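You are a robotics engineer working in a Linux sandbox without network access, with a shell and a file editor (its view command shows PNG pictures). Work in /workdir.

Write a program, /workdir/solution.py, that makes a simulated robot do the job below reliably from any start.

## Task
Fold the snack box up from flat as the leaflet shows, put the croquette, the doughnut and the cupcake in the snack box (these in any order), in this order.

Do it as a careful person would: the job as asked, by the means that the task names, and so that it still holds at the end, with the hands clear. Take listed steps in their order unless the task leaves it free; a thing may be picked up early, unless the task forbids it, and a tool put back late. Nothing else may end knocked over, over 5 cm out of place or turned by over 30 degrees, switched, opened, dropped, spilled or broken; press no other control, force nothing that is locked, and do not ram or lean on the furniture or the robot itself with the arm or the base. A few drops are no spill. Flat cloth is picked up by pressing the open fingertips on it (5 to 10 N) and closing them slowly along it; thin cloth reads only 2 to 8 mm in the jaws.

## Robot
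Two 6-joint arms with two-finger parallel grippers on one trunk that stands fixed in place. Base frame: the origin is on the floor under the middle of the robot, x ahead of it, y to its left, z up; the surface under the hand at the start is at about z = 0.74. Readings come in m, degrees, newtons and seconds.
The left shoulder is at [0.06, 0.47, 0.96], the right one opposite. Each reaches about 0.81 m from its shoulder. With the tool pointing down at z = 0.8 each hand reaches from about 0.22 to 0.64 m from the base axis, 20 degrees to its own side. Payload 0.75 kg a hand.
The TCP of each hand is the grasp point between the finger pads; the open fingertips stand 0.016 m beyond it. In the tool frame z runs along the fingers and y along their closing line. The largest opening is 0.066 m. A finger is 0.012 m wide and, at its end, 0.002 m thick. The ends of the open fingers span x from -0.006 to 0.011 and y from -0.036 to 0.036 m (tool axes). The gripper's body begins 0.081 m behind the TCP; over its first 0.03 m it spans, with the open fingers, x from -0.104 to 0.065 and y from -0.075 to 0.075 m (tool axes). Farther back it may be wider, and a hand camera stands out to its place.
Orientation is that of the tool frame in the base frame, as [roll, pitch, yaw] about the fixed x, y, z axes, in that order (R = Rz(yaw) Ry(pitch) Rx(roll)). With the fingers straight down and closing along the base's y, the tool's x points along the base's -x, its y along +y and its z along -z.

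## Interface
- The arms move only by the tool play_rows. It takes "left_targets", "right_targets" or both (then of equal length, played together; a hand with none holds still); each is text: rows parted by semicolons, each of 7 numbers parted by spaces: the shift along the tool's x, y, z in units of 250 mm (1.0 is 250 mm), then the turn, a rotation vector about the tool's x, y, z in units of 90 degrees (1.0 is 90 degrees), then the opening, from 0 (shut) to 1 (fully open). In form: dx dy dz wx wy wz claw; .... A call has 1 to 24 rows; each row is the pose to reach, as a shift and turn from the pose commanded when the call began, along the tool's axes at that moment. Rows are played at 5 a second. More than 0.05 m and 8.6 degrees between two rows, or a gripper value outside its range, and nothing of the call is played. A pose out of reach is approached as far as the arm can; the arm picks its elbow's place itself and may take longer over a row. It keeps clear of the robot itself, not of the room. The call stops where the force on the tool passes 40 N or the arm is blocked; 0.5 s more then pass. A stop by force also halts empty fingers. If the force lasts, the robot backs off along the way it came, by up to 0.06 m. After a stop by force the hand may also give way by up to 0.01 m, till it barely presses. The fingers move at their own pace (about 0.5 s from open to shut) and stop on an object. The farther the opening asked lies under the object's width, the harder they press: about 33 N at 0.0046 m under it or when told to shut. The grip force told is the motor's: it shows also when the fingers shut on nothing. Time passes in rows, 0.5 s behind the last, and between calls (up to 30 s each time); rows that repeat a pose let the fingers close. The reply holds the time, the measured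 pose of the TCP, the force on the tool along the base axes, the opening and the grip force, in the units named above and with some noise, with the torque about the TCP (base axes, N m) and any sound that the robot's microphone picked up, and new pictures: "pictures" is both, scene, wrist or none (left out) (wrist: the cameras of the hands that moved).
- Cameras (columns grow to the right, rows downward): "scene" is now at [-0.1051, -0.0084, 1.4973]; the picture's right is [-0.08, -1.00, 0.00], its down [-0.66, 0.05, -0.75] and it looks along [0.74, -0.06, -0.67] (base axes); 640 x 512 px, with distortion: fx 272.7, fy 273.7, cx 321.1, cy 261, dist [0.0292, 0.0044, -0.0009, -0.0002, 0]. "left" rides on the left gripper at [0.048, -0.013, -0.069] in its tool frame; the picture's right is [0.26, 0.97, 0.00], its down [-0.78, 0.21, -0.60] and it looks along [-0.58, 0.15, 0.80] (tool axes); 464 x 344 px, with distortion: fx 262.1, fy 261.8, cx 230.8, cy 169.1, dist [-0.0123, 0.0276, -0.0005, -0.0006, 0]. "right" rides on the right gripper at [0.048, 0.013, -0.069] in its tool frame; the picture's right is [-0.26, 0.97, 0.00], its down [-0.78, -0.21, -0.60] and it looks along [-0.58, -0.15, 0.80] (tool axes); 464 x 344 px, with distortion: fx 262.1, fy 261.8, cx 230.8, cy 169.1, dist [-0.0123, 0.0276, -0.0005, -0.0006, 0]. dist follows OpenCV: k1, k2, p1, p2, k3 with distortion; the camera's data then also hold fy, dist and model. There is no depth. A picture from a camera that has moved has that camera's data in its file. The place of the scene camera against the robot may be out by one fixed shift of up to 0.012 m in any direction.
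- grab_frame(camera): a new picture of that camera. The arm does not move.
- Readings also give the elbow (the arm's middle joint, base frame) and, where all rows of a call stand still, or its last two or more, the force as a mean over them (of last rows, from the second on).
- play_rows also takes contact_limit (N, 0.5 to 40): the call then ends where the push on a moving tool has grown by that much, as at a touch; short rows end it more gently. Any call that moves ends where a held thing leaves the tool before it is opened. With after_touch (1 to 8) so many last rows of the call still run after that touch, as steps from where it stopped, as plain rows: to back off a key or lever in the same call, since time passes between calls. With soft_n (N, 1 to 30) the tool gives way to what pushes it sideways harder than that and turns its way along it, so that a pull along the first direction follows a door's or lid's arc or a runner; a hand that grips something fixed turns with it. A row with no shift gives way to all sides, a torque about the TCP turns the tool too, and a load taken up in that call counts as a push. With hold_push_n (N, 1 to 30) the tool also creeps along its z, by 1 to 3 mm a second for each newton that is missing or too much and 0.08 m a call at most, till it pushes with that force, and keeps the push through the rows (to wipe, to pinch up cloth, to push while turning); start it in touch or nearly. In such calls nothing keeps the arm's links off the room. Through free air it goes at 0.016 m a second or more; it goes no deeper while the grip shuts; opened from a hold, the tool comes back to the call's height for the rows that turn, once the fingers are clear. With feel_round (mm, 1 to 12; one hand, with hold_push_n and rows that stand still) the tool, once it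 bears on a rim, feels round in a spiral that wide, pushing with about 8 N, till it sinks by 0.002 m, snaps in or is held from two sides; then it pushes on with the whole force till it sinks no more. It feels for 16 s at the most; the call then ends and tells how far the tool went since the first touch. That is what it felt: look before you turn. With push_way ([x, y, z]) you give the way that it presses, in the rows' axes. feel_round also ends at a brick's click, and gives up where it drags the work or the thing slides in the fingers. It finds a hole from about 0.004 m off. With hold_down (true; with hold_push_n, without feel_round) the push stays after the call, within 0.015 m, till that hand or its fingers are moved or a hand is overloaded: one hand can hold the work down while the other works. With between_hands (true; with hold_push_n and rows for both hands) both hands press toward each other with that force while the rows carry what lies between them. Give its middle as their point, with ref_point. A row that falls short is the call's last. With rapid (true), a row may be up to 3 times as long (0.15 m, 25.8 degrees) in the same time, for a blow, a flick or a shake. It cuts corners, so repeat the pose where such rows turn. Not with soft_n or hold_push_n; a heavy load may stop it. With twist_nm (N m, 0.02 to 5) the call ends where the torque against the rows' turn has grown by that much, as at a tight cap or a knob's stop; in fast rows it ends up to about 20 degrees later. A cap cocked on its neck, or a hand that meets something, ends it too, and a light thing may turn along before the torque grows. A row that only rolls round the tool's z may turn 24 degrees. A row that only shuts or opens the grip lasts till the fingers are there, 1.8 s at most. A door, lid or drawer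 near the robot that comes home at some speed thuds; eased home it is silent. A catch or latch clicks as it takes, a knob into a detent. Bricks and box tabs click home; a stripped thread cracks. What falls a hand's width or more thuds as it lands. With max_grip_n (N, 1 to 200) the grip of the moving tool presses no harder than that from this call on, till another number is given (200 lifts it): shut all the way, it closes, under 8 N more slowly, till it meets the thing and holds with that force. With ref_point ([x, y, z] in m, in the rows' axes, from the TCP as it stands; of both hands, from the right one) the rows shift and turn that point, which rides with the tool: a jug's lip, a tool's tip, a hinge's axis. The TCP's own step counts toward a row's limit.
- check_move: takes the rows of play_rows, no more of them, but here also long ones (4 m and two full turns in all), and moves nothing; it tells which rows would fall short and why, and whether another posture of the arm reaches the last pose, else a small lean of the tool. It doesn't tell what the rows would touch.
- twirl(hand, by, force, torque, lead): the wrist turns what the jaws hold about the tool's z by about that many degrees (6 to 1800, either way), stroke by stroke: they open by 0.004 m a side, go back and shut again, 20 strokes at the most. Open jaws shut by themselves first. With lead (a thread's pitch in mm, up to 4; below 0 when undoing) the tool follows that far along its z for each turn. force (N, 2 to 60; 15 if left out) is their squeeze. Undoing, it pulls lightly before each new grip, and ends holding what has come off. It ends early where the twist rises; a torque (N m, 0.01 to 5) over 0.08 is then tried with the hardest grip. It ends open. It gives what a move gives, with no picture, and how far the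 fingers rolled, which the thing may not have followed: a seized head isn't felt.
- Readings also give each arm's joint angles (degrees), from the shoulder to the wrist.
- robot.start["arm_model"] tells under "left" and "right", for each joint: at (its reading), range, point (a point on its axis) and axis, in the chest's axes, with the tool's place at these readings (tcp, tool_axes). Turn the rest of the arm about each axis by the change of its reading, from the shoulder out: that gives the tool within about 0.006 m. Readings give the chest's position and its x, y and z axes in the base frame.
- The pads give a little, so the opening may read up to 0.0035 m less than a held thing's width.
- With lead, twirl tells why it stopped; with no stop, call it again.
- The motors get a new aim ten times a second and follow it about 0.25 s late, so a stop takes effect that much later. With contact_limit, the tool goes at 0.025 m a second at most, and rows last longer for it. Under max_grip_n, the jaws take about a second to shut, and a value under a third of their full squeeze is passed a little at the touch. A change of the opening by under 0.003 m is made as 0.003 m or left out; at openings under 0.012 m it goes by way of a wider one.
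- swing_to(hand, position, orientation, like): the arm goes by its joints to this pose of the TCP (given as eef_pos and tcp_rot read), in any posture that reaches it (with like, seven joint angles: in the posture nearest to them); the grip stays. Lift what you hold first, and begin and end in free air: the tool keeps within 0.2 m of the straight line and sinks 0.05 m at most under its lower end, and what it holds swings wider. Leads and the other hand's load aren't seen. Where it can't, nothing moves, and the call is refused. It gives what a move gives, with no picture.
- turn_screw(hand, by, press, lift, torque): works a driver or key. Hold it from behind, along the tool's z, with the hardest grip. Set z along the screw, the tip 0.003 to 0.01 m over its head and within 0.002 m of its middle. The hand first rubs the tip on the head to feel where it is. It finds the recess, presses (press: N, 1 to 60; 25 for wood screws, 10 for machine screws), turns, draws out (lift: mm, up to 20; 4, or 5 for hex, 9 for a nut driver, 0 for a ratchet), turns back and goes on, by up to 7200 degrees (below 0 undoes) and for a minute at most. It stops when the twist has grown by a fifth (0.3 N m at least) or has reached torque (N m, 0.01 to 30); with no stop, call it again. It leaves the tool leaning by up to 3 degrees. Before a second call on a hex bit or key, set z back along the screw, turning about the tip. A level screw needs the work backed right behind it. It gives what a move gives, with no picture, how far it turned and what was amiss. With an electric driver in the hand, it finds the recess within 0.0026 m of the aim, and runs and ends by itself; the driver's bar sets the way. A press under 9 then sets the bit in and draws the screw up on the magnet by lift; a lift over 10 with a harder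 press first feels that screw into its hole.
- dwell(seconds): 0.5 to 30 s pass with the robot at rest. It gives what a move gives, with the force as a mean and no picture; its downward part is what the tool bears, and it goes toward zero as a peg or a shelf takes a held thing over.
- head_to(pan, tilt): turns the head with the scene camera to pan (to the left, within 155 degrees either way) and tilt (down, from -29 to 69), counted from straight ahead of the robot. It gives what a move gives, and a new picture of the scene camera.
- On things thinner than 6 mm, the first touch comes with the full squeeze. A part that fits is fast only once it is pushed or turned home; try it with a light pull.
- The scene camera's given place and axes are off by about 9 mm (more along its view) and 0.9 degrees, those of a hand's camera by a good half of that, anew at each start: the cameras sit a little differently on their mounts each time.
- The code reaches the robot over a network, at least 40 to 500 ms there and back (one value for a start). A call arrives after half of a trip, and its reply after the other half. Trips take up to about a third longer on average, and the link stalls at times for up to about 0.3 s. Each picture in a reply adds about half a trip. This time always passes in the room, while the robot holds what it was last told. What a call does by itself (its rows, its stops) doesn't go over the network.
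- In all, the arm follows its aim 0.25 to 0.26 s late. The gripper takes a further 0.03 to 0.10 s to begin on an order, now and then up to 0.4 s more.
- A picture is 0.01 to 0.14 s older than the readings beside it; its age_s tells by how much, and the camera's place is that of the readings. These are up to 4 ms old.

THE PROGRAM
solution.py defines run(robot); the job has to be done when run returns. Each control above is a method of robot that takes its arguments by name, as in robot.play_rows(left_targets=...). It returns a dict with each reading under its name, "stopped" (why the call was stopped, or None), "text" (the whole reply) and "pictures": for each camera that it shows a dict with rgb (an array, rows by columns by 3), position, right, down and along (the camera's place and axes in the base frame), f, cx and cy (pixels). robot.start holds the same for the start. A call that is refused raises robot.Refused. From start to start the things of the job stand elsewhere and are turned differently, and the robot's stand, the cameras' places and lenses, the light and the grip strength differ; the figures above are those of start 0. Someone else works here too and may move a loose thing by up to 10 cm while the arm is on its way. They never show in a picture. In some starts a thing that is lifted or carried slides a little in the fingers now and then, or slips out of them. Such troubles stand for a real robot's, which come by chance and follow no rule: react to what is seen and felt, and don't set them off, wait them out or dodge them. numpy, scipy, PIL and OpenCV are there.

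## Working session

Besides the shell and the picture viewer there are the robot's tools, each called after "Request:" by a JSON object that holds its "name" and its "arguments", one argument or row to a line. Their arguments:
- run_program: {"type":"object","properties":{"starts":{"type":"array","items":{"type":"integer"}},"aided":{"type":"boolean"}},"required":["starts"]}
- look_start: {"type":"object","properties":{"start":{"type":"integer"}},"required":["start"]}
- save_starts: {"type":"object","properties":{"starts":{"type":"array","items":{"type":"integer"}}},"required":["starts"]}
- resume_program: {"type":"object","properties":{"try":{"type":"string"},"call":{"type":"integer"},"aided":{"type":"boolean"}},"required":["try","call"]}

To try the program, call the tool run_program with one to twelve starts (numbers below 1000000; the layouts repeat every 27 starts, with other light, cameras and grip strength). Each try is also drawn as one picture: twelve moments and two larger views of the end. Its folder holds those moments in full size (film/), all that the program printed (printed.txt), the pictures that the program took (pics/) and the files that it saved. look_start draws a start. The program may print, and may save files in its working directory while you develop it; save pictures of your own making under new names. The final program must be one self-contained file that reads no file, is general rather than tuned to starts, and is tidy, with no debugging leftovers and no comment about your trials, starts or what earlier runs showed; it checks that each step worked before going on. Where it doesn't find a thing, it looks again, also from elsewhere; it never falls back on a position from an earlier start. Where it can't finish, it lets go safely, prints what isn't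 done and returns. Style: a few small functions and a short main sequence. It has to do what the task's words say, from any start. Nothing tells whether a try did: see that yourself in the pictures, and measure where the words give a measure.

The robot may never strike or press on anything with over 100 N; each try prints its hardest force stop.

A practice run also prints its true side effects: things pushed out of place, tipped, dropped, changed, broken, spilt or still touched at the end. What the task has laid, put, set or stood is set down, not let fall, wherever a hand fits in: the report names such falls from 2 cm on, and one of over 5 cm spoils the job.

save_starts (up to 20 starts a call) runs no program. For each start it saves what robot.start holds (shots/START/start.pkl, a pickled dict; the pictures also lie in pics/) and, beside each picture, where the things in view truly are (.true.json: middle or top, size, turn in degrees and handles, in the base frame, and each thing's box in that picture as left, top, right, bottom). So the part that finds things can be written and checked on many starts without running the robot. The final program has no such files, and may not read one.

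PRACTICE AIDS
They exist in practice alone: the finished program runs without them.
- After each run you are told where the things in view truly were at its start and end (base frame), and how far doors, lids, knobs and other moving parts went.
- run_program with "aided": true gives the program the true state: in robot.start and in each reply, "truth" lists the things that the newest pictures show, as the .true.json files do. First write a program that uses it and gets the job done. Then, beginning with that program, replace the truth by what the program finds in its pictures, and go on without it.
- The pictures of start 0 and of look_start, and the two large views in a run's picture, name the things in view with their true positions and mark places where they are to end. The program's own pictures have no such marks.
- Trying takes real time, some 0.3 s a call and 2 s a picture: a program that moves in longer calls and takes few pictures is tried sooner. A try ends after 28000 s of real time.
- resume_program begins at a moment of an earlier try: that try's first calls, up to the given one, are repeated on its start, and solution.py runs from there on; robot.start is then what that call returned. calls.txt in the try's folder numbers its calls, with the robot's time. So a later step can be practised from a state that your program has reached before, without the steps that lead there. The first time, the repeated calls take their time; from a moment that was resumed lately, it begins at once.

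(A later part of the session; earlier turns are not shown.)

View /workdir/v/a.png

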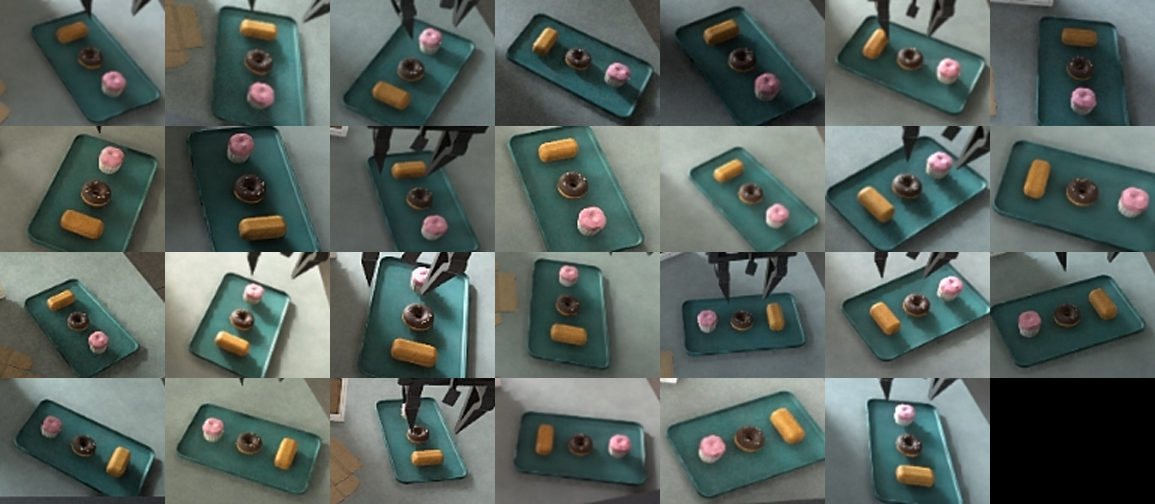

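```bash
cd /workdir && wc -l parts/*.py harness.py solution.py && cat parts/a_vis.py
```

```text
  156 parts/a_vis.py
   87 parts/b_hand.py
   39 parts/c_look.py
  183 parts/d_fold.py
   80 harness.py
   23 solution.py
  568 total
import numpy as np, cv2
from scipy.spatial.transform import Rotation as Rot
X,Y,UP=np.eye(3)
TABLE=.74; W,L,HALF=.0664,.0982,.0015
def unit(v): v=np.asarray(v,float); return v/np.linalg.norm(v,axis=-1,keepdims=True)
def turn(axis,deg): return Rot.from_rotvec(unit(axis)*np.radians(deg)).as_matrix()
def cs(d): return np.cos(np.radians(d)),np.sin(np.radians(d))
def mirror(*half): return np.array([*half,*[(r,-t) for r,t in half[::-1]]])/1e3
BASE,WALL,OUTER,STRIP,INNER=mirror((-98.2,66.4),(98.2,66.4)),mirror((0,94.5),(48,94.5)),mirror((0,68.3),(48,68.3)),mirror((0,65),(7,65)),mirror((0,64.3),(45.7,61.7))
EAR=np.array([(3,0),(3,57.3),(5.8,60.4),(30.2,60.4),(43.8,37.1),(46.8,0)])/1e3
SIDES=(1,-1)
FLAT={**{(n,s):0. for n in ('wall','outer','strip','inner') for s in SIDES},**{('ear',s,k):0. for s in SIDES for k in SIDES}}
def panels(a):
    """name -> (origin, axis away from the crease, second axis, outline), in the box's frame"""
    out={('base',):(UP*HALF,Y,X,BASE)}
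    for s in SIDES:
        c,n=cs(a['wall',s]); o=X*s*W+UP*HALF; d=X*s*c+UP*n; inward=-X*s*n+UP*c
        out['wall',s]=(o,d,Y,WALL)
        for k in SIDES:
            c,n=cs(a['ear',s,k]); out['ear',s,k]=(o+Y*k*.095,d,Y*k*c+inward*n,EAR)
        o,total=Y*s*L+UP*HALF,0
        for name,shape in (('outer',OUTER),('strip',STRIP),('inner',INNER)):
            total+=a[name,s]; c,n=cs(total); d=Y*s*c+UP*n
            out[name,s]=(o,d,X,shape); o=o+d*shape[1,0]
    return out
def outline_samples(step=.006):
    """name -> points along each panel's outline, with outward directions"""
    out={}
    for name,(_,_,_,shape) in panels(FLAT).items():
        rows=[]
        for p,q in zip(shape,np.roll(shape,-1,0)):
            n=int(np.linalg.norm(q-p)/step); t=unit(q-p); m=np.array([t[1],-t[0]]); m*=np.sign(m@(p-shape.mean(0)))
            rows+=[[*(p+(q-p)*(i+.5)/n),*m] for i in range(n)]
        rows=np.array(rows); r,t,m,n=rows.T; label={'base':(abs(n)>.5)&(abs(r)<.07),'wall':(m<-.5)&(abs(t)<.07)}.get(name[0],r<-1)
        out[name]=rows[~label]
    return out
SAMPLES=outline_samples()
SLOTS=np.array([(k*r,s*t,k*m,s*n) for k in SIDES for s in SIDES for r,t,m,n in [(.089+.0022*e,t,-e,0) for e in SIDES for t in (.027,.035,.043)]+[(.089,.0348+.0137*e,0,-e) for e in SIDES*2]])
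SAMPLES['base',]=np.vstack([SLOTS,SAMPLES['base',]])
def edges(a):
    P,M,N=[],[],[]
    for name,(o,d,e,_) in panels(a).items():
        s=SAMPLES[name]; B=np.array([d,e]); P.append(o+s[:,:2]@B); M.append(s[:,2:]@B); N.append(np.tile(np.cross(d,e),(len(s),1)))
    P[0][:len(SLOTS),2]+=HALF
    return np.vstack(P),np.vstack(M),np.vstack(N)
def first_hit(a,eye,P):
    """how far along each ray from the eye (1 = at its point) the box is first met"""
    best=np.full(len(P),np.inf); D=P-eye
    for o,d,e,shape in panels(a).values():
        n=np.cross(d,e); t=((o-eye)@n)/(D@n+1e-12); q=(eye+D*t[:,None]-o)@np.array([d,e]).T
        side=np.roll(shape,-1,0)-shape; c=side[:,0]*(q[:,1:]-shape[:,1])-side[:,1]*(q[:,:1]-shape[:,0])
        best=np.where(((c>0).all(1)|(c<0).all(1))&(t>0),np.minimum(best,t),best)
    return best
def pixels(pic,Q):
    z=np.maximum(Q[...,2],1e-3); x,y=Q[...,0]/z,Q[...,1]/z; r=np.minimum(x*x+y*y,3); k1,k2,p1,p2,k3=pic['dist']; s=1+r*(k1+r*(k2+r*k3))
    return np.stack([pic['f']*(x*s+2*p1*x*y+p2*(r+2*x*x))+pic['cx'],pic['fy']*(y*s+p1*(r+2*y*y)+2*p2*x*y)+pic['cy']],-1)
def camera(pic):
    return np.array(pic['position'],float),Rot.from_matrix(np.column_stack([pic['right'],pic['down'],pic['along']])).as_matrix()
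def sample(img,uv,outside=0):
    flat=np.clip(uv,-99,9999).reshape(len(uv),-1,2).astype('f4')
    return cv2.remap(img,flat,None,cv2.INTER_LINEAR,borderValue=outside).reshape(uv.shape[:-1])
def logs(pic): return np.log(cv2.GaussianBlur(pic['rgb'].astype('f4'),(0,0),.8)+10)
def gauss_newton(residual,x,mean,sigma,scale,rounds=3):
    for _ in range(rounds):
        r=residual(x); J=np.array([(residual(x+np.eye(len(x))[i]*sigma[i]*1e-3)-r)*1e3 for i in range(len(x))]).T
        w=1/(1+(r/scale)**2)/max(scale,2)**2; H=J.T@(J*w[:,None])+np.eye(len(x))
        x=x-sigma*np.linalg.solve(H,J.T@(w*r)+(x-mean)/sigma)
    return x,sigma*np.sqrt(np.diag(np.linalg.inv(H)))
def peak(score,offsets):
    i=np.clip(score.argmax(1),1,score.shape[1]-2); k=np.arange(len(i)); a,b,c=score[k,i-1],score[k,i],score[k,i+1]
    return offsets[i]+np.clip((a-c)/(2*np.minimum(a-2*b+c,-1e-6)),-1,1),b
def normals(project,P,T):
    uv=project(P); return uv,unit(project(P+T*1e-4)-uv)[:,::-1]*[1,-1]
def slope(img,uv,n,gap=1.): return sample(img,uv-n*gap,np.nan)-sample(img,uv+n*gap,np.nan)
def search(img,uv,n,reach,signed):
    """the strongest step across each point: where it lies and how strong it is"""
    offsets=np.arange(-reach,reach+1.); step=np.nan_to_num(slope(img,uv[:,None]+offsets[:,None]*n[:,None],n[:,None],1.5))
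    at,strength=peak((step if signed else np.abs(step))*(1-.3*(offsets/reach)**2),offsets)
    return uv+at[:,None]*n,strength
FINGER_EDGES=np.array([[(9.1,33,16),(-1.1,33,16)],[(9.1,33.1,16),(15.3,47.4,-16)],[(-1.1,33,16),(-17.9,37.1,-34)]])/1e3
def calibrate(pic,p,R):
    """the camera's true place and axes in the tool frame, from the edges of the open fingers"""
    eye,C=camera(pic); eye,C=R.T@(eye-p),R.T@C; grey=logs(pic).mean(2)
    ends=np.vstack([FINGER_EDGES,FINGER_EDGES*[1,-1,1]]); f=np.linspace(.12,.88,12)[:,None,None]
    P=(ends[:,0]*(1-f)+ends[:,1]*f).reshape(-1,3); T=np.tile(ends[:,1]-ends[:,0],(12,1))*30
    axes=lambda x: C@Rot.from_rotvec(x[3:]).as_matrix()
    shown=lambda x,P: pixels(pic,(P-eye-x[:3])@axes(x))
    n=normals(lambda P: shown(np.zeros(6),P),P,T)[1]; grid=np.stack(np.meshgrid(*[np.arange(-.015,.0151,.001)]*3),-1).reshape(-1,3)
    steps=np.nan_to_num(slope(cv2.GaussianBlur(grey,(0,0),1.2),pixels(pic,(P-eye-grid[:,None])@C),n,1.5))
    x=np.r_[grid[np.minimum(np.abs(steps),.15).sum(1).argmax()],0,0,0]
    for reach in (6,4,3):
        uv,n=normals(lambda P: shown(x,P),P,T); found,strength=search(grey,uv,n,reach,False)
        x,_=gauss_newton(lambda x: ((shown(x,P)-found)*n).sum(1)*(strength>.06),x,0,np.array([.005]*3+[.006]*3),reach/4)
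    return eye+x[:3],axes(x)
def finger_mask(pic,mount,opening):
    mask=np.zeros(pic['rgb'].shape[:2],'u1'); g=opening*500
    for s in SIDES:
        P=np.array([(x,s*(g+y),z) for z,xs,ys in ((16,(-1,9),(0,2)),(-40,(-20,21),(0,27)),(-62,(-28,24),(0,38))) for x in xs for y in ys])/1e3
        cv2.fillConvexPoly(mask,cv2.convexHull(pixels(pic,(P-mount[0])@mount[1]).astype('i4')),1)
    return cv2.dilate(mask,np.ones((11,11))).astype('f4')
class View:
    """a hand camera's picture of the box. x: the box's x, y and yaw, the hand's true height and turn against its readings, then the free creases"""
    def __init__(s,pic,p,R,mount,opening,blobs=()):
        s.pic,s.p,s.R,s.mount,s.opening,s.blobs=pic,p,R,mount,opening,blobs
        log=logs(pic); s.kraft=log[...,0]-log[...,2]; s.grey=log.mean(2); s.hidden=(cv2.GaussianBlur(pic['rgb'][...,0],(0,0),3)>251).astype('f4')*(s.kraft>.03)
        if opening is not None: s.hidden+=finger_mask(pic,mount,opening)
    def eye(s,x):
        B=turn(UP,x[2]); R=Rot.from_rotvec(np.radians(x[4:7])).as_matrix()@s.R
        return B.T@(s.p+UP*x[3]+R@s.mount[0]-[x[0],x[1],TABLE]),B.T@R@s.mount[1]
    def project(s,x,P):
        eye,C=s.eye(x); return pixels(s.pic,(P-eye)@C)
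    def silhouette(s,x,a):
        mask=np.zeros(s.grey.shape,'u1')
        for o,d,e,shape in panels(a).values():
            cv2.fillConvexPoly(mask,(s.project(x,o+shape@[d,e])*16).astype('i4'),1,shift=4)
        return mask.astype('f4')
    def visible(s,x,a):
        """the edge points' pixels and outward normals, and which of them show against the background or a slot"""
        eye,C=s.eye(x); P,M,N=edges(a); far=np.linalg.norm(P-eye,axis=1)
        uv,n=normals(lambda P: s.project(x,P),P,np.cross(M,N)); n*=np.sign((n*(s.project(x,P+M*1e-4)-uv)).sum(1))[:,None]
        ok=((P-eye)@C[:,2]>.04)&(sample(s.hidden,uv-4*n,1)==0)&(sample(s.hidden,uv,1)==0)
        for centre,radius in s.blobs:
            q=turn(UP,x[2]).T@(centre-[x[0],x[1],TABLE])-eye; t=np.clip((P-eye)@q/far**2,0,1)
            ok&=np.linalg.norm((P-eye)*t[:,None]-q,axis=1)>radius
        rim=sample(s.silhouette(x,a),uv+1.8*n)<.5; k=len(SLOTS); rim[:k]=first_hit(a,eye,P[:k])>.99
        return uv,n,ok&rim
    def coarse(s,x,a,shift,yaw):
        _,n,rim=s.visible(x,a); P=edges(a)[0][rim]; d=np.linspace(-shift,shift,2*int(shift/.016/np.linalg.norm(s.eye(x)[0]))+1); blurred=cv2.GaussianBlur(s.kraft,(0,0),3); best=(-1,x)
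        D=np.stack(np.meshgrid(d,d,[0.]),-1).reshape(-1,3)
        for t in np.linspace(-yaw,yaw,2*int(yaw/2.5)+1) if rim.any() else ():
            y=x+np.eye(len(x))[2]*t; uv=s.project(y,P+(D@turn(UP,y[2]))[:,None])
            score=(np.clip(np.nan_to_num(slope(blurred,uv,n[rim],7)),0,.5)*(sample(s.hidden,uv,1)==0)).sum(1); i=score.argmax()
            if score[i]>best[0]: y[:2]+=D[i,:2]; best=(score[i],y)
        return best[1]
    def shows_folded(s,x,a,ear):
        """whether the ear's cut edge shows as a line across the box's end"""
        eye=s.eye(x)[0]; rows=SAMPLES[ear][(SAMPLES[ear][:,0]>.02)&(SAMPLES[ear][:,1]>.012)]; offsets=np.arange(-3,3.1,.5)
        for deg in range(60,121,4):
            creases={**a,ear:deg}; o,d,e,_=panels(creases)[ear]; P=o+rows[:,:2]@[d,e]
            uv,n=normals(lambda P: s.project(x,P),P,rows[:,2:]@[e,-d]); ok=(first_hit(creases,eye,P)>.98)&(sample(s.hidden,uv,1)==0)
            steps=np.abs(np.nan_to_num(slope(s.grey,uv[:,None]+offsets[:,None]*n[:,None],n[:,None]))).max(1)
            if np.minimum(steps[ok],.2).sum()>.125*(ok.sum()+2): return True
        return False
    def refine(s,x,a,free,sigma,mean,reaches):
        creases=lambda x: {**a,**dict(zip(free,x[7:]))}
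        for reach in reaches:
            uv,n,rim=s.visible(x,creases(x)); found,strength=search(s.kraft,uv,n,reach,True); k=len(SLOTS); found[:k],strength[:k]=search(s.grey,uv[:k],n[:k],reach,True)
            if rim.sum()<25: return x,sigma,0
            use=rim&(strength>max(.06,.3*np.percentile(strength[rim],75)))&(sample(s.hidden,found,1)==0)
            residual=lambda x: ((s.project(x,edges(creases(x))[0][use])-found[use])*n[use]).sum(1)
            x,spread=gauss_newton(residual,x,mean,sigma,reach/3,2)
        return x,spread,(np.abs(residual(x))<1.8).sum()/rim.sum()
    def drawn(s,x,a):
        im=(255*(s.pic['rgb'][...,::-1]/255.)**.7).astype('u1').copy(); uv,n,rim=s.visible(x,a); im[s.hidden>0]//=2
        for q in uv[rim]: cv2.circle(im,tuple(q.round().astype(int)),1,(0,0,255),-1)
        return im
```

```bash
cd /workdir && cat parts/b_hand.py parts/c_look.py
```

```text
class Failed(Exception):
    pass
def down(bulge,*leans):
    """tool axes: fingers down, the back of the gripper toward bulge; each (direction, degrees) swings the fingertips that way"""
    R=np.column_stack([-bulge,np.cross(UP,bulge),-UP])
    for way,deg in leans: R=turn(np.cross(-UP,way),deg)@R
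    return R
def tip(R,claw=0,toward=None):
    """from the TCP to a fingertip: of open jaws, the one that lies toward the given way"""
    side=0 if toward is None else np.sign(R[:,1]@toward)
    return R@[.004,side*claw*JAWS/2,.016]
def tip_at(point,R,claw=0,toward=None): return point-tip(R,claw,toward),R,claw
def angle_between(A,B): return np.degrees(Rot.from_matrix(A.T@B).magnitude())
JAWS=.066
STAY=(None,None,None)
class Box:
    def __init__(s,x,y,yaw): s.place=np.array([x,y,yaw]); s.creases=dict(FLAT)
    @property
    def centre(s): return np.array([*s.place[:2],TABLE])
    @property
    def far(s): return turn(UP,s.place[2])@X
    @property
    def left(s): return turn(UP,s.place[2])@Y
class Hand:
    def __init__(s,robot,name):
        s.robot,s.name,s.side,s.reply=robot,name,1 if name=='left' else -1,robot.start
        s.rise,s.spin,s.twist,s.clicks=0.,0.,np.eye(3),0; s.aim=(*s.pose,1.)
        s.mount=calibrate(robot.start['pictures'][name],*s.read_pose)
    def read(s,key): return np.array(s.reply[f'{s.name}_{key}'],float)
    @property
    def read_pose(s): return s.read('eef_pos'),Rot.from_euler('xyz',s.read('tcp_rot'),degrees=True).as_matrix()
    @property
    def pose(s): p,R=s.read_pose; return p+UP*s.rise,s.twist@R
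    @property
    def gap(s): return float(s.read('opening'))
    def give(s,force):
        """how far the soft arm has to be commanded aside to push with this force"""
        out=(s.pose[0]-[.06,.47*s.side,0])*[1,1,0]; across=np.cross(UP,out)
        return np.array(force)*.001+across*(across@force)*(1/48-.001/(out@out))
    def correct(s,rise,twist):
        s.aim=(s.aim[0]+UP*(rise-s.rise),twist@s.twist.T@s.aim[1],s.aim[2]); s.rise,s.twist=rise,twist
    def ease(s):
        """counts the load as lag, so that the next move takes it off"""
        s.aim=(s.pose[0]-s.give(s.read('force')),*s.aim[1:])
    def take(s,box): s.load=(s.pose[0],s.aim[1],box.place.copy())
    def sync(s): s.aim=(*s.pose,s.aim[2])
    def move(s,*path,step=.03,swing=8,**options):
        """plays through waypoints (position, axes, claw), where None keeps a value; returns why it stopped"""
        rows=[]; p0,R0,c0=s.aim
        for point in path:
            p,R,c=[old if new is None else new for old,new in zip((p0,R0,c0),point)]
            w=Rot.from_matrix(R0.T@R).as_rotvec(); n=1+int(max(np.linalg.norm(p-p0)/step,angle_between(R0,R)/swing))
            rows+=[(p0+(p-p0)*f,R0@Rot.from_rotvec(w*f).as_matrix(),c0+(c-c0)*f) for f in np.arange(1,n+1)/n]
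            p0,R0,c0=p,R,c
        while rows:
            p0,R0,_=s.aim; batch=rows[:22]
            text=';'.join(' '.join(f'{v:.5f}' for v in (*(R0.T@s.twist@(p-p0)/.25),*(Rot.from_matrix(R0.T@R).as_rotvec()/(np.pi/2)),np.clip(c,0,1))) for p,R,c in batch)
            s.reply=s.robot.play_rows(**{s.name+'_targets':text},**options); s.aim=batch[-1]; why=s.reply['stopped']; s.clicks+=s.reply['text'].count('click')
            if why:
                s.sync(); row=re.search(r'in row (\d+)',why)
                if 'held thing' in why and row: return s.move(*rows[min(int(row[1]),len(rows)-1):],step=step*1.5,swing=swing,**options)
                return why
            rows=rows[22:]
    def shift(s,by,**options): return s.move((s.aim[0]+by,None,None),**options)
    def settle(s,p,R,claw,tolerance=.0015,**options):
        """goes to a pose in free air and takes out the arm's lag"""
        s.move((p,R,claw),**options)
        for _ in range(3):
            if np.linalg.norm(s.pose[0]-p)<tolerance and angle_between(s.pose[1],R)<1.5: break
            s.sync(); s.move((p,R,claw),**options)
    def follow(s,path,most=.014,gain=.6,relief=None):
        """keeps to a path against a load, leading it by no more than most; where it jams it steps aside by relief"""
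        lead=np.zeros(3)
        for p,R,claw in path:
            s.move((p+lead,R,claw),STAY,step=.006,swing=4)
            lead=lead+gain*(p-s.pose[0]); lead*=min(1,most/np.linalg.norm(lead))
            for _ in range(3):
                if relief is not None and s.read('force')[2]>13: s.move((s.aim[0]+relief,None,None),STAY,STAY); lead=lead+relief
    def pressing(s,force): return dict(hold_push_n=force,push_way=[float(v) for v in s.aim[1].T@s.twist@-UP])
    def wait(s,seconds): s.reply=s.robot.dwell(seconds=seconds)
    def view(s,target,R,distance,claw):
        eye,C=s.mount; p=target-R@(C@unit([0,-.12,1]))*distance-R@eye
        s.move((p,R,claw)); s.move(STAY,pictures='both'); p,R=s.read_pose
        return View(s.reply['pictures'][s.name],p,turn(UP,s.spin)@R,s.mount,s.gap)
    def blobs(s):
        """balls that cover the gripper, for what it hides"""
        p,R=s.pose; return [(p-R[:,2]*back,size) for back,size in ((0,.015+s.gap/2),(.03,.025+s.gap/2),(.06,.04+s.gap/2),(.13,.095),(.2,.06))]
def say(*words): print(*words)
def scene_view(pic,hands=()):
    eye,C=camera(pic); return View(pic,eye,np.eye(3),(np.zeros(3),C),None,[b for hand in hands for b in hand.blobs()])
def fit_box(view,box,free,shift=.03,yaw=8):
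    x=view.coarse(np.r_[box.place,0,0,0,0],box.creases,shift,yaw); tilt=.4 if view.opening is None else 2.5
    sigma=np.array([.02,.02,10,.006,tilt,tilt,.01]+[15]*len(free))
    x=mean=np.r_[x,[box.creases[f] for f in free]]; reaches=(6,4,3,2) if view.opening is None else (16,10,6,4,3); best=(-1,x,0); noise=np.random.default_rng(0)
    for attempt in range(16):
        x,_,share=view.refine(x,box.creases,free,sigma,mean,reaches); merit=share-.005*(((x-mean)/sigma)[3:]**2).sum()
        if merit>best[0]: best=(merit,x,share)
        if best[2]>.93 or attempt>2 and best[2]<.4: break
        x=(mean if attempt%2 else best[1])+noise.normal(size=len(x))*sigma*.3*(attempt>0)
    _,x,share=best
    return x,{**box.creases,**dict(zip(free,x[7:]))},share
def find_blank(robot):
    box=Box(.42,.1,0)
    for pan in (None,10,-10):
        reply=robot.grab_frame(camera='scene') if pan is None else robot.head_to(pan=pan,tilt=50)
        x,_,share=fit_box(scene_view(reply['pictures']['scene']),box,[],.3,90)
        if share>.5: return Box(*x[:3])
    raise Failed('the flat box is not to be seen')
def best_fit(view,box,free,guesses,shift,yaw):
    fits=[fit_box(view,box,free,shift,yaw)]
    for creases in guesses if fits[0][2]<.85 else ():
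        guess=Box(*box.place); guess.creases={**box.creases,**creases}; fits.append(fit_box(view,guess,free,shift,yaw))
    return max(fits,key=lambda fit: fit[2])
def look(hand,box,R,offset=0,free=(),holder=None,guesses=(),claw=1,distance=.25):
    """measures the box from above, as this hand reads it"""
    for extra,shift,yaw in ((0,.04,10),(.05,.12,30)):
        view=hand.view(box.centre+offset,R,distance+extra,claw); view.blobs=holder.blobs() if holder else []
        x,creases,share=best_fit(view,box,free,guesses,shift,yaw)
        if share<.7-extra*2: continue
        box.place,box.creases=x[:3].copy(),creases; spin=0
        seen,_,share=fit_box(scene_view(hand.reply['pictures']['scene'],[h for h in (hand,holder) if h]),box,[],.035,10)
        if share>.4: spin=seen[2]-x[2]
        box.place=np.r_[(view.p+turn(UP,spin)@(box.centre-view.p))[:2],x[2]+spin]; hand.spin+=spin
        hand.correct(x[3],turn(UP,spin)@Rot.from_rotvec(np.radians(x[4:7])).as_matrix()@view.R@hand.read_pose[1].T)
        return view,x
    raise Failed('the box is not to be seen')
```

```bash
cd /workdir && cat parts/d_fold.py
```

```text
WALL_HEIGHT=.0484; PINCHABLE=17
def arc(origin,first,second,deg,radius):
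    c,s=cs(deg); return origin+(first*c+second*s)*radius
def touch_down(hand,point,R,claw,toward=None,clear=0):
    p=tip_at(point,R,claw,toward)[0]
    hand.move((p+UP*(clear+.07),R,claw)); hand.settle(p+UP*(clear+.014),R,claw)
    if not hand.shift(-UP*(clear+.04),contact_limit=5): raise Failed('the table is not where it should be')
def drag(hand,box,to):
    R=down(-box.left); spot=box.centre+box.left*.06
    touch_down(hand,spot,R,0); hand.move(*[STAY]*4,**hand.pressing(8))
    way=np.r_[to-box.place[:2],0]; hand.move((hand.aim[0]+way*Y,None,None),(hand.aim[0]+way,None,None),step=.015,**hand.pressing(8))
    hand.ease(); box.place[:2]+=(hand.pose[0]-spot)[:2]; hand.move((hand.pose[0]+UP*.08,None,None),step=.015); hand.sync()
def lever_wall(hand,box,side,margin):
    """one fingertip pins the floor, the other squeezes the wall's edge, and the hand tilts to lift it; returns the margin it found"""
    out=side*box.far; rest=box.creases['wall',side]; axes=lambda t: down(-box.left,(-out,t))
    grip,press,creep=(17,21,.0003) if rest<6 else (12,16,0); push=lambda: hand.pressing(press); tilt=-4
    touch_down(hand,box.centre+out*(W+WALL_HEIGHT*cs(rest)[0]+margin-JAWS),axes(tilt),1,-out,WALL_HEIGHT*cs(rest)[1])
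    hand.move(*[STAY]*6,**push()); start=hand.pose[0]
    for pull in (3,5,7,9,11,13):
        hand.move((hand.aim[0]+.8*hand.give(hand.read('force')*[1,1,0]-out*pull),None,None),STAY,STAY,step=.005,**push())
        if (start-hand.pose[0])@out>.003: break
    pivot=hand.aim[0]+tip(hand.aim[1],1,-out); torque=lambda: hand.read('wrist_torque')@np.cross(out,UP); level=torque()+.35
    while tilt<14 and torque()<level:
        tilt+=1; hand.move(tip_at(pivot,axes(tilt),1,-out),STAY,**push())
    pivot=pivot-out*.002
    hand.move((pivot-tip(axes(tilt),1-margin/JAWS,-out),None,.62),STAY,STAY,max_grip_n=grip,**push())
    found=JAWS-hand.gap if hand.gap>.045 else None
    for back in (9,18,27):
        if hand.gap<.045 or found is None or JAWS-hand.gap>found+.008: break
        R=axes(tilt-back)
        if hand.move((pivot-out*back*creep-tip(R,hand.gap/JAWS,-out),R,.62),STAY,swing=1.5,step=.008,max_grip_n=grip-(back-8)*.28,**push()): break
    hand.ease(); hand.wait(3); p,R=hand.pose; pivot=p+tip(R,hand.gap/JAWS,-out)
    hand.move((p,R,None),tip_at(pivot+UP*.004,R,1,-out),tip_at(pivot+UP*.07,axes(0),1,-out),step=.01); hand.sync()
    box.creases['wall',side]+=8
    return found
def swing(hand,crease,out,deg):
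    """the waypoints that turn the hand about a long wall's crease, inward"""
    p,R,_=hand.aim
    return [(crease+Q@(p-crease),Q@R,None) for Q in (turn(np.cross(out,UP),d) for d in np.linspace(0,deg,9))]
def grab_wall(hand,box,side,R,along=0):
    out=side*box.far; p=arc(box.centre+along+out*W+UP*HALF,out,UP,box.creases['wall',side],.033)
    hand.move((p-R[:,2]*.06+UP*.04,R,.9)); hand.settle(p-R[:,2]*.06,R,.9); hand.settle(p,R,.9,step=.015)
    hand.move(*[(None,None,claw) for claw in (.7,.5,.3,.15,0,0,0)],max_grip_n=200)
def scoop_wall(hand,box,side,R,tilt,margin):
    """the jaws close on a partly raised wall while they rise with its edge"""
    out=side*box.far; rest=box.creases['wall',side]; edge=lambda deg: arc(box.centre+out*W,out,UP,deg,WALL_HEIGHT); depth=edge(rest)[2]-TABLE
    touch_down(hand,edge(rest)-UP*depth+out*margin,R,1,out,depth); table=hand.pose[0][2]+tip(R,1,out)[2]
    hand.move(*[STAY]*3,**hand.pressing(4)); outer=hand.aim[0]+tip(R,1,out)-out*(margin+depth*np.tan(np.radians(tilt))); path=[]
    for deg in np.linspace(rest,90-tilt if depth>.018 else rest+25,12):
        path+=[tip_at(outer+edge(deg)-edge(rest),R,.8*depth/np.tan(np.radians(deg+tilt))/JAWS,out),STAY]
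    for i in range(0,24,6): hand.move(*path[i:i+6],max_grip_n=200,step=.008,**hand.pressing(4))
    hand.move(*[(None,None,0)]*4,**hand.pressing(4)); hand.sync()
    if hand.gap<.0045: return
    outer=hand.pose[0]+tip(R,hand.gap/JAWS,out); bent=np.degrees(np.arcsin(min(.9,(depth+outer[2]-table)/WALL_HEIGHT)))-5
    path=swing(hand,outer*[1,1,0]+UP*TABLE+out*(depth*cs(tilt)[1]-WALL_HEIGHT*cs(bent)[0]),out,np.clip(68-bent,20,45))
    hand.move(*path,swing=4,**hand.pressing(4)); hand.wait(3); hand.move(*path[::-1],swing=4); box.creases['wall',side]=33
def pinch_wall(hand,box,side,margin):
    """tells whether the wall ends upright and flat between the jaws"""
    out=side*box.far; steep=box.creases['wall',side]>50; tilt=min(20,90-box.creases['wall',side]) if steep else 15; R=down(-box.left,(-out,tilt))
    if steep: grab_wall(hand,box,side,R); hand.move(*[STAY]*4,**hand.pressing(4)); hand.sync()
    else: scoop_wall(hand,box,side,R,tilt,margin)
    if not .001<hand.gap<.0045: return False
    p=hand.pose[0]; crease=p+R[:,2]*(p[2]-TABLE-HALF)/cs(tilt)[0]; hand.move(*swing(hand,crease,out,tilt))
    box.place[:2]+=out[:2]*((crease-box.centre)@out-W); box.creases['wall',side]=90; hand.take(box)
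    return hand.gap>.001
def carry(hand,box,to,yaw=0):
    """slides the box by its pinched wall"""
    p,R,place=hand.load; Q=turn(UP,yaw-place[2]); p=np.r_[to,TABLE]+Q@(p-[*place[:2],TABLE])
    hand.shift(UP*.012); hand.settle(p+UP*.006,Q@R,0,step=.02,swing=5,tolerance=.004); hand.move(*[STAY]*8,**hand.pressing(5)); hand.ease()
    box.place=np.r_[to+(hand.pose[0]-p)[:2],yaw]; hand.take(box)
def overfold(hand,box,side,most):
    """card springs back, so the pinched wall is bent well past upright"""
    hand.sync(); hand.shift(hand.give(-6*UP)); path=swing(hand,hand.aim[0]-UP*(hand.pose[0][2]-TABLE-HALF),side*box.far,most-90)
    hand.move(*path,step=.01); hand.wait(6); hand.move(*path[::-1],step=.01)
    let_go(hand); box.creases['wall',side]=.675*(most-18)
def let_go(hand,claw=.4):
    for _ in range(3):
        p,R=hand.pose
        if not hand.move((p,None,claw),STAY,(p-R[:,2]*.04+UP*.04,None,claw),step=.015): break
    hand.sync()
def raise_wall(hand,box,side,spot):
    """leaves the wall upright between the jaws"""
    margin=.009
    for _ in range(12):
        look(hand,box,down(-box.left),side*box.far*.065,[('wall',s) for s in SIDES],guesses=[{('wall',side):deg} for deg in (10,35,60,85)])
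        if np.linalg.norm(box.place[:2]-spot)>.07: drag(hand,box,spot)
        elif box.creases['wall',side]<PINCHABLE:
            found=lever_wall(hand,box,side,margin); margin=np.clip(margin+(.004 if found is None else .009-found),.002,.02)
        elif pinch_wall(hand,box,side,margin+.001): return
        else: let_go(hand,1)
    raise Failed('a long wall does not come up')
def hold(hand,box):
    k=hand.side; leaning=lambda *more: down(-k*box.left,(-k*box.left,35),*more)
    for _ in range(3):
        look(hand,box,leaning(),box.far*.03,[('wall',s) for s in SIDES if box.creases['inner',-1]<45])
        grab_wall(hand,box,1,leaning((-box.far,90-box.creases['wall',1])),k*box.left*.02)
        if hand.gap>.001: return hand.take(box)
        let_go(hand,1)
    raise Failed('the far wall does not get between the jaws')
def steady(hand,box,upright=93):
    """sets the held wall upright and presses the box on the table"""
    if box.creases['inner',-1]>90: upright=box.creases['wall',1]
    Q=turn(np.cross(box.far,UP),upright-box.creases['wall',1]); hand.sync(); p,R,_=hand.aim; crease=p*[1,1,0]+UP*TABLE
    hand.move((crease+Q@(p-crease),Q@R,0),swing=4); hand.load=(*hand.aim[:2],hand.load[2]); box.creases['wall',1]=upright
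    hand.move(*[STAY]*8,hold_down=True,**hand.pressing(10))
def slanted(hand,box,lean=33): return down(box.far,(-hand.side*box.left,lean))
def look_at_end(hand,box,holder,free=(),guesses=()):
    free=[*free] if box.creases['inner',-1]>90 else [('wall',1),*free]
    return look(hand,box,slanted(hand,box),hand.side*box.left*.09,free,holder,guesses)
def fold_ear(hand,box,side,first,radius):
    """a fingertip sweeps the ear round, well past its place"""
    out,end,R=side*box.far,hand.side*box.left,slanted(hand,box,38 if side>0 else 33); crease=arc(box.centre+end*.095+out*W,out,UP,box.creases['wall',side],.012)
    at=lambda deg: tip_at(arc(crease,end,-out,deg,np.interp(deg,(10,70),(radius,.047))),R); p=at(first)[0]+out*(.047-radius)/2
    hand.move((p+UP*.07,R,0)); hand.settle(p+UP*.05,R,0); hand.settle(p,R,0,step=.015)
    for part in np.array_split(np.linspace(first,138,16)[1:],3):
        hand.move(*map(at,part),step=.008)
        if np.linalg.norm(hand.pose[0]-hand.aim[0])>.018: return hand.move((hand.pose[0]+end*.02,R,0),(hand.pose[0]+end*.03+UP*.07,R,0),step=.012)
    hand.wait(5); hand.move(*map(at,np.linspace(138,60,7)),(at(60)[0]+UP*.06+end*.03,R,0),step=.012); box.creases['ear',side,hand.side]=80
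def fold_ears(hand,box,holder):
    k=hand.side; todo=[-1,1]; look_at_end(hand,box,holder)
    for first,shorter in ((-48,0),(-70,.006),(-70,0),(-70,.01)):
        for side in todo: fold_ear(hand,box,side,first,(.045 if side<0 else .037)-shorter)
        view,x=look_at_end(hand,box,holder,guesses=[{('ear',s,k):0} for s in SIDES])
        todo=[s for s in (-1,1) if not view.shows_folded(x,box.creases,('ear',s,k))]; box.creases.update({('ear',s,k):0 if s in todo else 83 for s in SIDES})
        if not todo: return
    raise Failed('an ear does not stay folded in')
def lift_flap(hand,box,holder):
    """the holder tips the box up, a finger goes under the end flap and lifts it"""
    end=hand.side*box.left; crease=box.centre+end*L; at=lambda out,up,lean=48: tip_at(crease+end*out+UP*up,slanted(hand,box,lean),1,end)
    holder.sync(); p,R,_=holder.aim; holder.ease(); holder.settle(p+UP*.006,R,0,tolerance=.003); pivot=box.centre-end*.2; Q=turn(np.cross(end,UP),9.7)
    hand.move(at(.135,.1)); holder.settle(pivot+Q@(p-pivot),Q@R,0,swing=4)
    hand.settle(*at(.125,.06),step=.015); hand.settle(*at(.076,.025),step=.01)
    holder.move((p,R,0),step=.005,swing=2); holder.move(*[STAY]*8,hold_down=True,**holder.pressing(10))
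    hand.follow([at(r*cs(deg)[0],r*cs(deg)[1],48-(deg-35)*.2) for r,deg in ((.074,32),(.068,45),(.062,60),(.06,75),(.06,88),(.06,98))])
    hand.wait(2); hand.move(at(.016,.058,37),at(.042,.042,37),at(.125,.09,37),step=.012); hand.sync()
def end_state(k,outer,strip=0,inner=0): return {('outer',k):outer,('strip',k):strip,('inner',k):inner}
def raise_end(hand,box,holder):
    k=hand.side
    for _ in range(3):
        steady(holder,box); lift_flap(hand,box,holder); box.creases.update(end_state(k,49))
        look_at_end(hand,box,holder,[('outer',k)],[end_state(k,deg) for deg in (0,25)])
        if box.creases['outer',k]>35: return
    raise Failed('an end wall does not come up')
def nudge_near_wall(hand,box):
    """sets the free long wall upright, else its ear stands too high for the end wall to roll over it"""
    R=slanted(hand,box); at=lambda out,up: tip_at(box.centre+hand.side*box.left*.06-box.far*(W+out)+UP*up,R)
    hand.move(at(.04,.11)); hand.settle(*at(.04,.034),step=.015,tolerance=.003); hand.follow([at(.02,.034),at(.01,.034),at(.005,.034)],most=.008)
    hand.move(at(.035,.04),at(.04,.11),step=.015); box.creases['wall',-1]=max(box.creases['wall',-1],84)
OVER=[(78,53,35,0),(45,54,35,0),(23,66,35,25),(4,72,35,50),(-11,73,35,50),(-22,68,33,50),(-31,59,28,52),(-36,47,20,54),(-34,34,10,52)]
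OVER_AGAIN=[(20,64,32,40),(17,49,32,38),(2,48,32,32),(-12,46,32,28),(-20,40,28,28),(-23,30,16,32)]
DOWN=[(-29,20,3,48),(-26,6,0,44)]
def roll_flap(hand,box):
    """the inner finger rolls the flap over the ears and down; the jaws then squeeze it flat, rocking to ease its tabs over the floor"""
    end=hand.side*box.left; crease=box.centre+end*L
    path=[tip_at(crease+(end*out+UP*up)/1e3,slanted(hand,box,lean),gap/66,-end) for out,up,lean,gap in (OVER_AGAIN if box.creases['inner',hand.side]>30 else OVER)+DOWN]
    p,R,claw=path[0]; hand.move((p+end*.015+UP*.05,R,claw),(p+end*.015+UP*.022,R,claw)); hand.settle(p,R,claw); hand.follow(path[1:],relief=end*.005)
    for claw in (.5,.35,.25,.15,0,0):
        hand.move((hand.aim[0]+.5*hand.give(hand.read('force')*[1,1,0]),None,claw),STAY,STAY,max_grip_n=200)
    for lean in (8,11,14,14):
        if hand.gap<.0115: break
        p,R,_=hand.aim; pivot=p+tip(R,hand.gap/JAWS,end); Q=turn(np.cross(UP,end),lean)
        hand.move((pivot+Q@(p-pivot),Q@R,0),STAY,STAY,(p,R,0),STAY,STAY,swing=3)
    return hand.gap<.0115
def seat_tabs(hand,box,clicks):
    """strokes the squeezed flap down, lets go, and presses on its top edge until the tabs click"""
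    if hand.clicks<clicks:
        hand.sync(); hand.move((None,None,.2),STAY,(hand.aim[0]+UP*.012,None,None),STAY); hand.move(*[(None,None,0)]*3,max_grip_n=14)
        hand.move(*[STAY]*5,**hand.pressing(12)); hand.ease()
    p,R=hand.pose; let_go(hand); top=p*[1,1,0]+UP*(TABLE+.076)-hand.side*box.left*.001
    for force in (16,24):
        if hand.clicks>=clicks: break
        hand.settle(top+UP*.01,R,.05); hand.settle(top,R,.05); hand.move(*[STAY]*8,**hand.pressing(force)); hand.sync(); hand.move((top+UP*.02,R,None),step=.015)
def lock_end(hand,box,holder):
    k=hand.side; locked,sprung=end_state(k,90,82,99),[end_state(k,51,33,70),end_state(k,52,55,50)]
    for _ in range(4):
        if box.creases['inner',-k]<90: nudge_near_wall(hand,box)
        clicks=hand.clicks+2
        if roll_flap(hand,box): seat_tabs(hand,box,clicks); box.creases.update(locked)
        else: let_go(hand,.6); box.creases.update(sprung[1])
        look_at_end(hand,box,holder,guesses=[locked,*sprung,end_state(k,50)])
        if box.creases['inner',k]>90: return box.creases.update({('wall',1):90,('wall',-1):88,('ear',1,k):90,('ear',-1,k):90})
        steady(holder,box)
    raise Failed('an end wall does not lock')
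```

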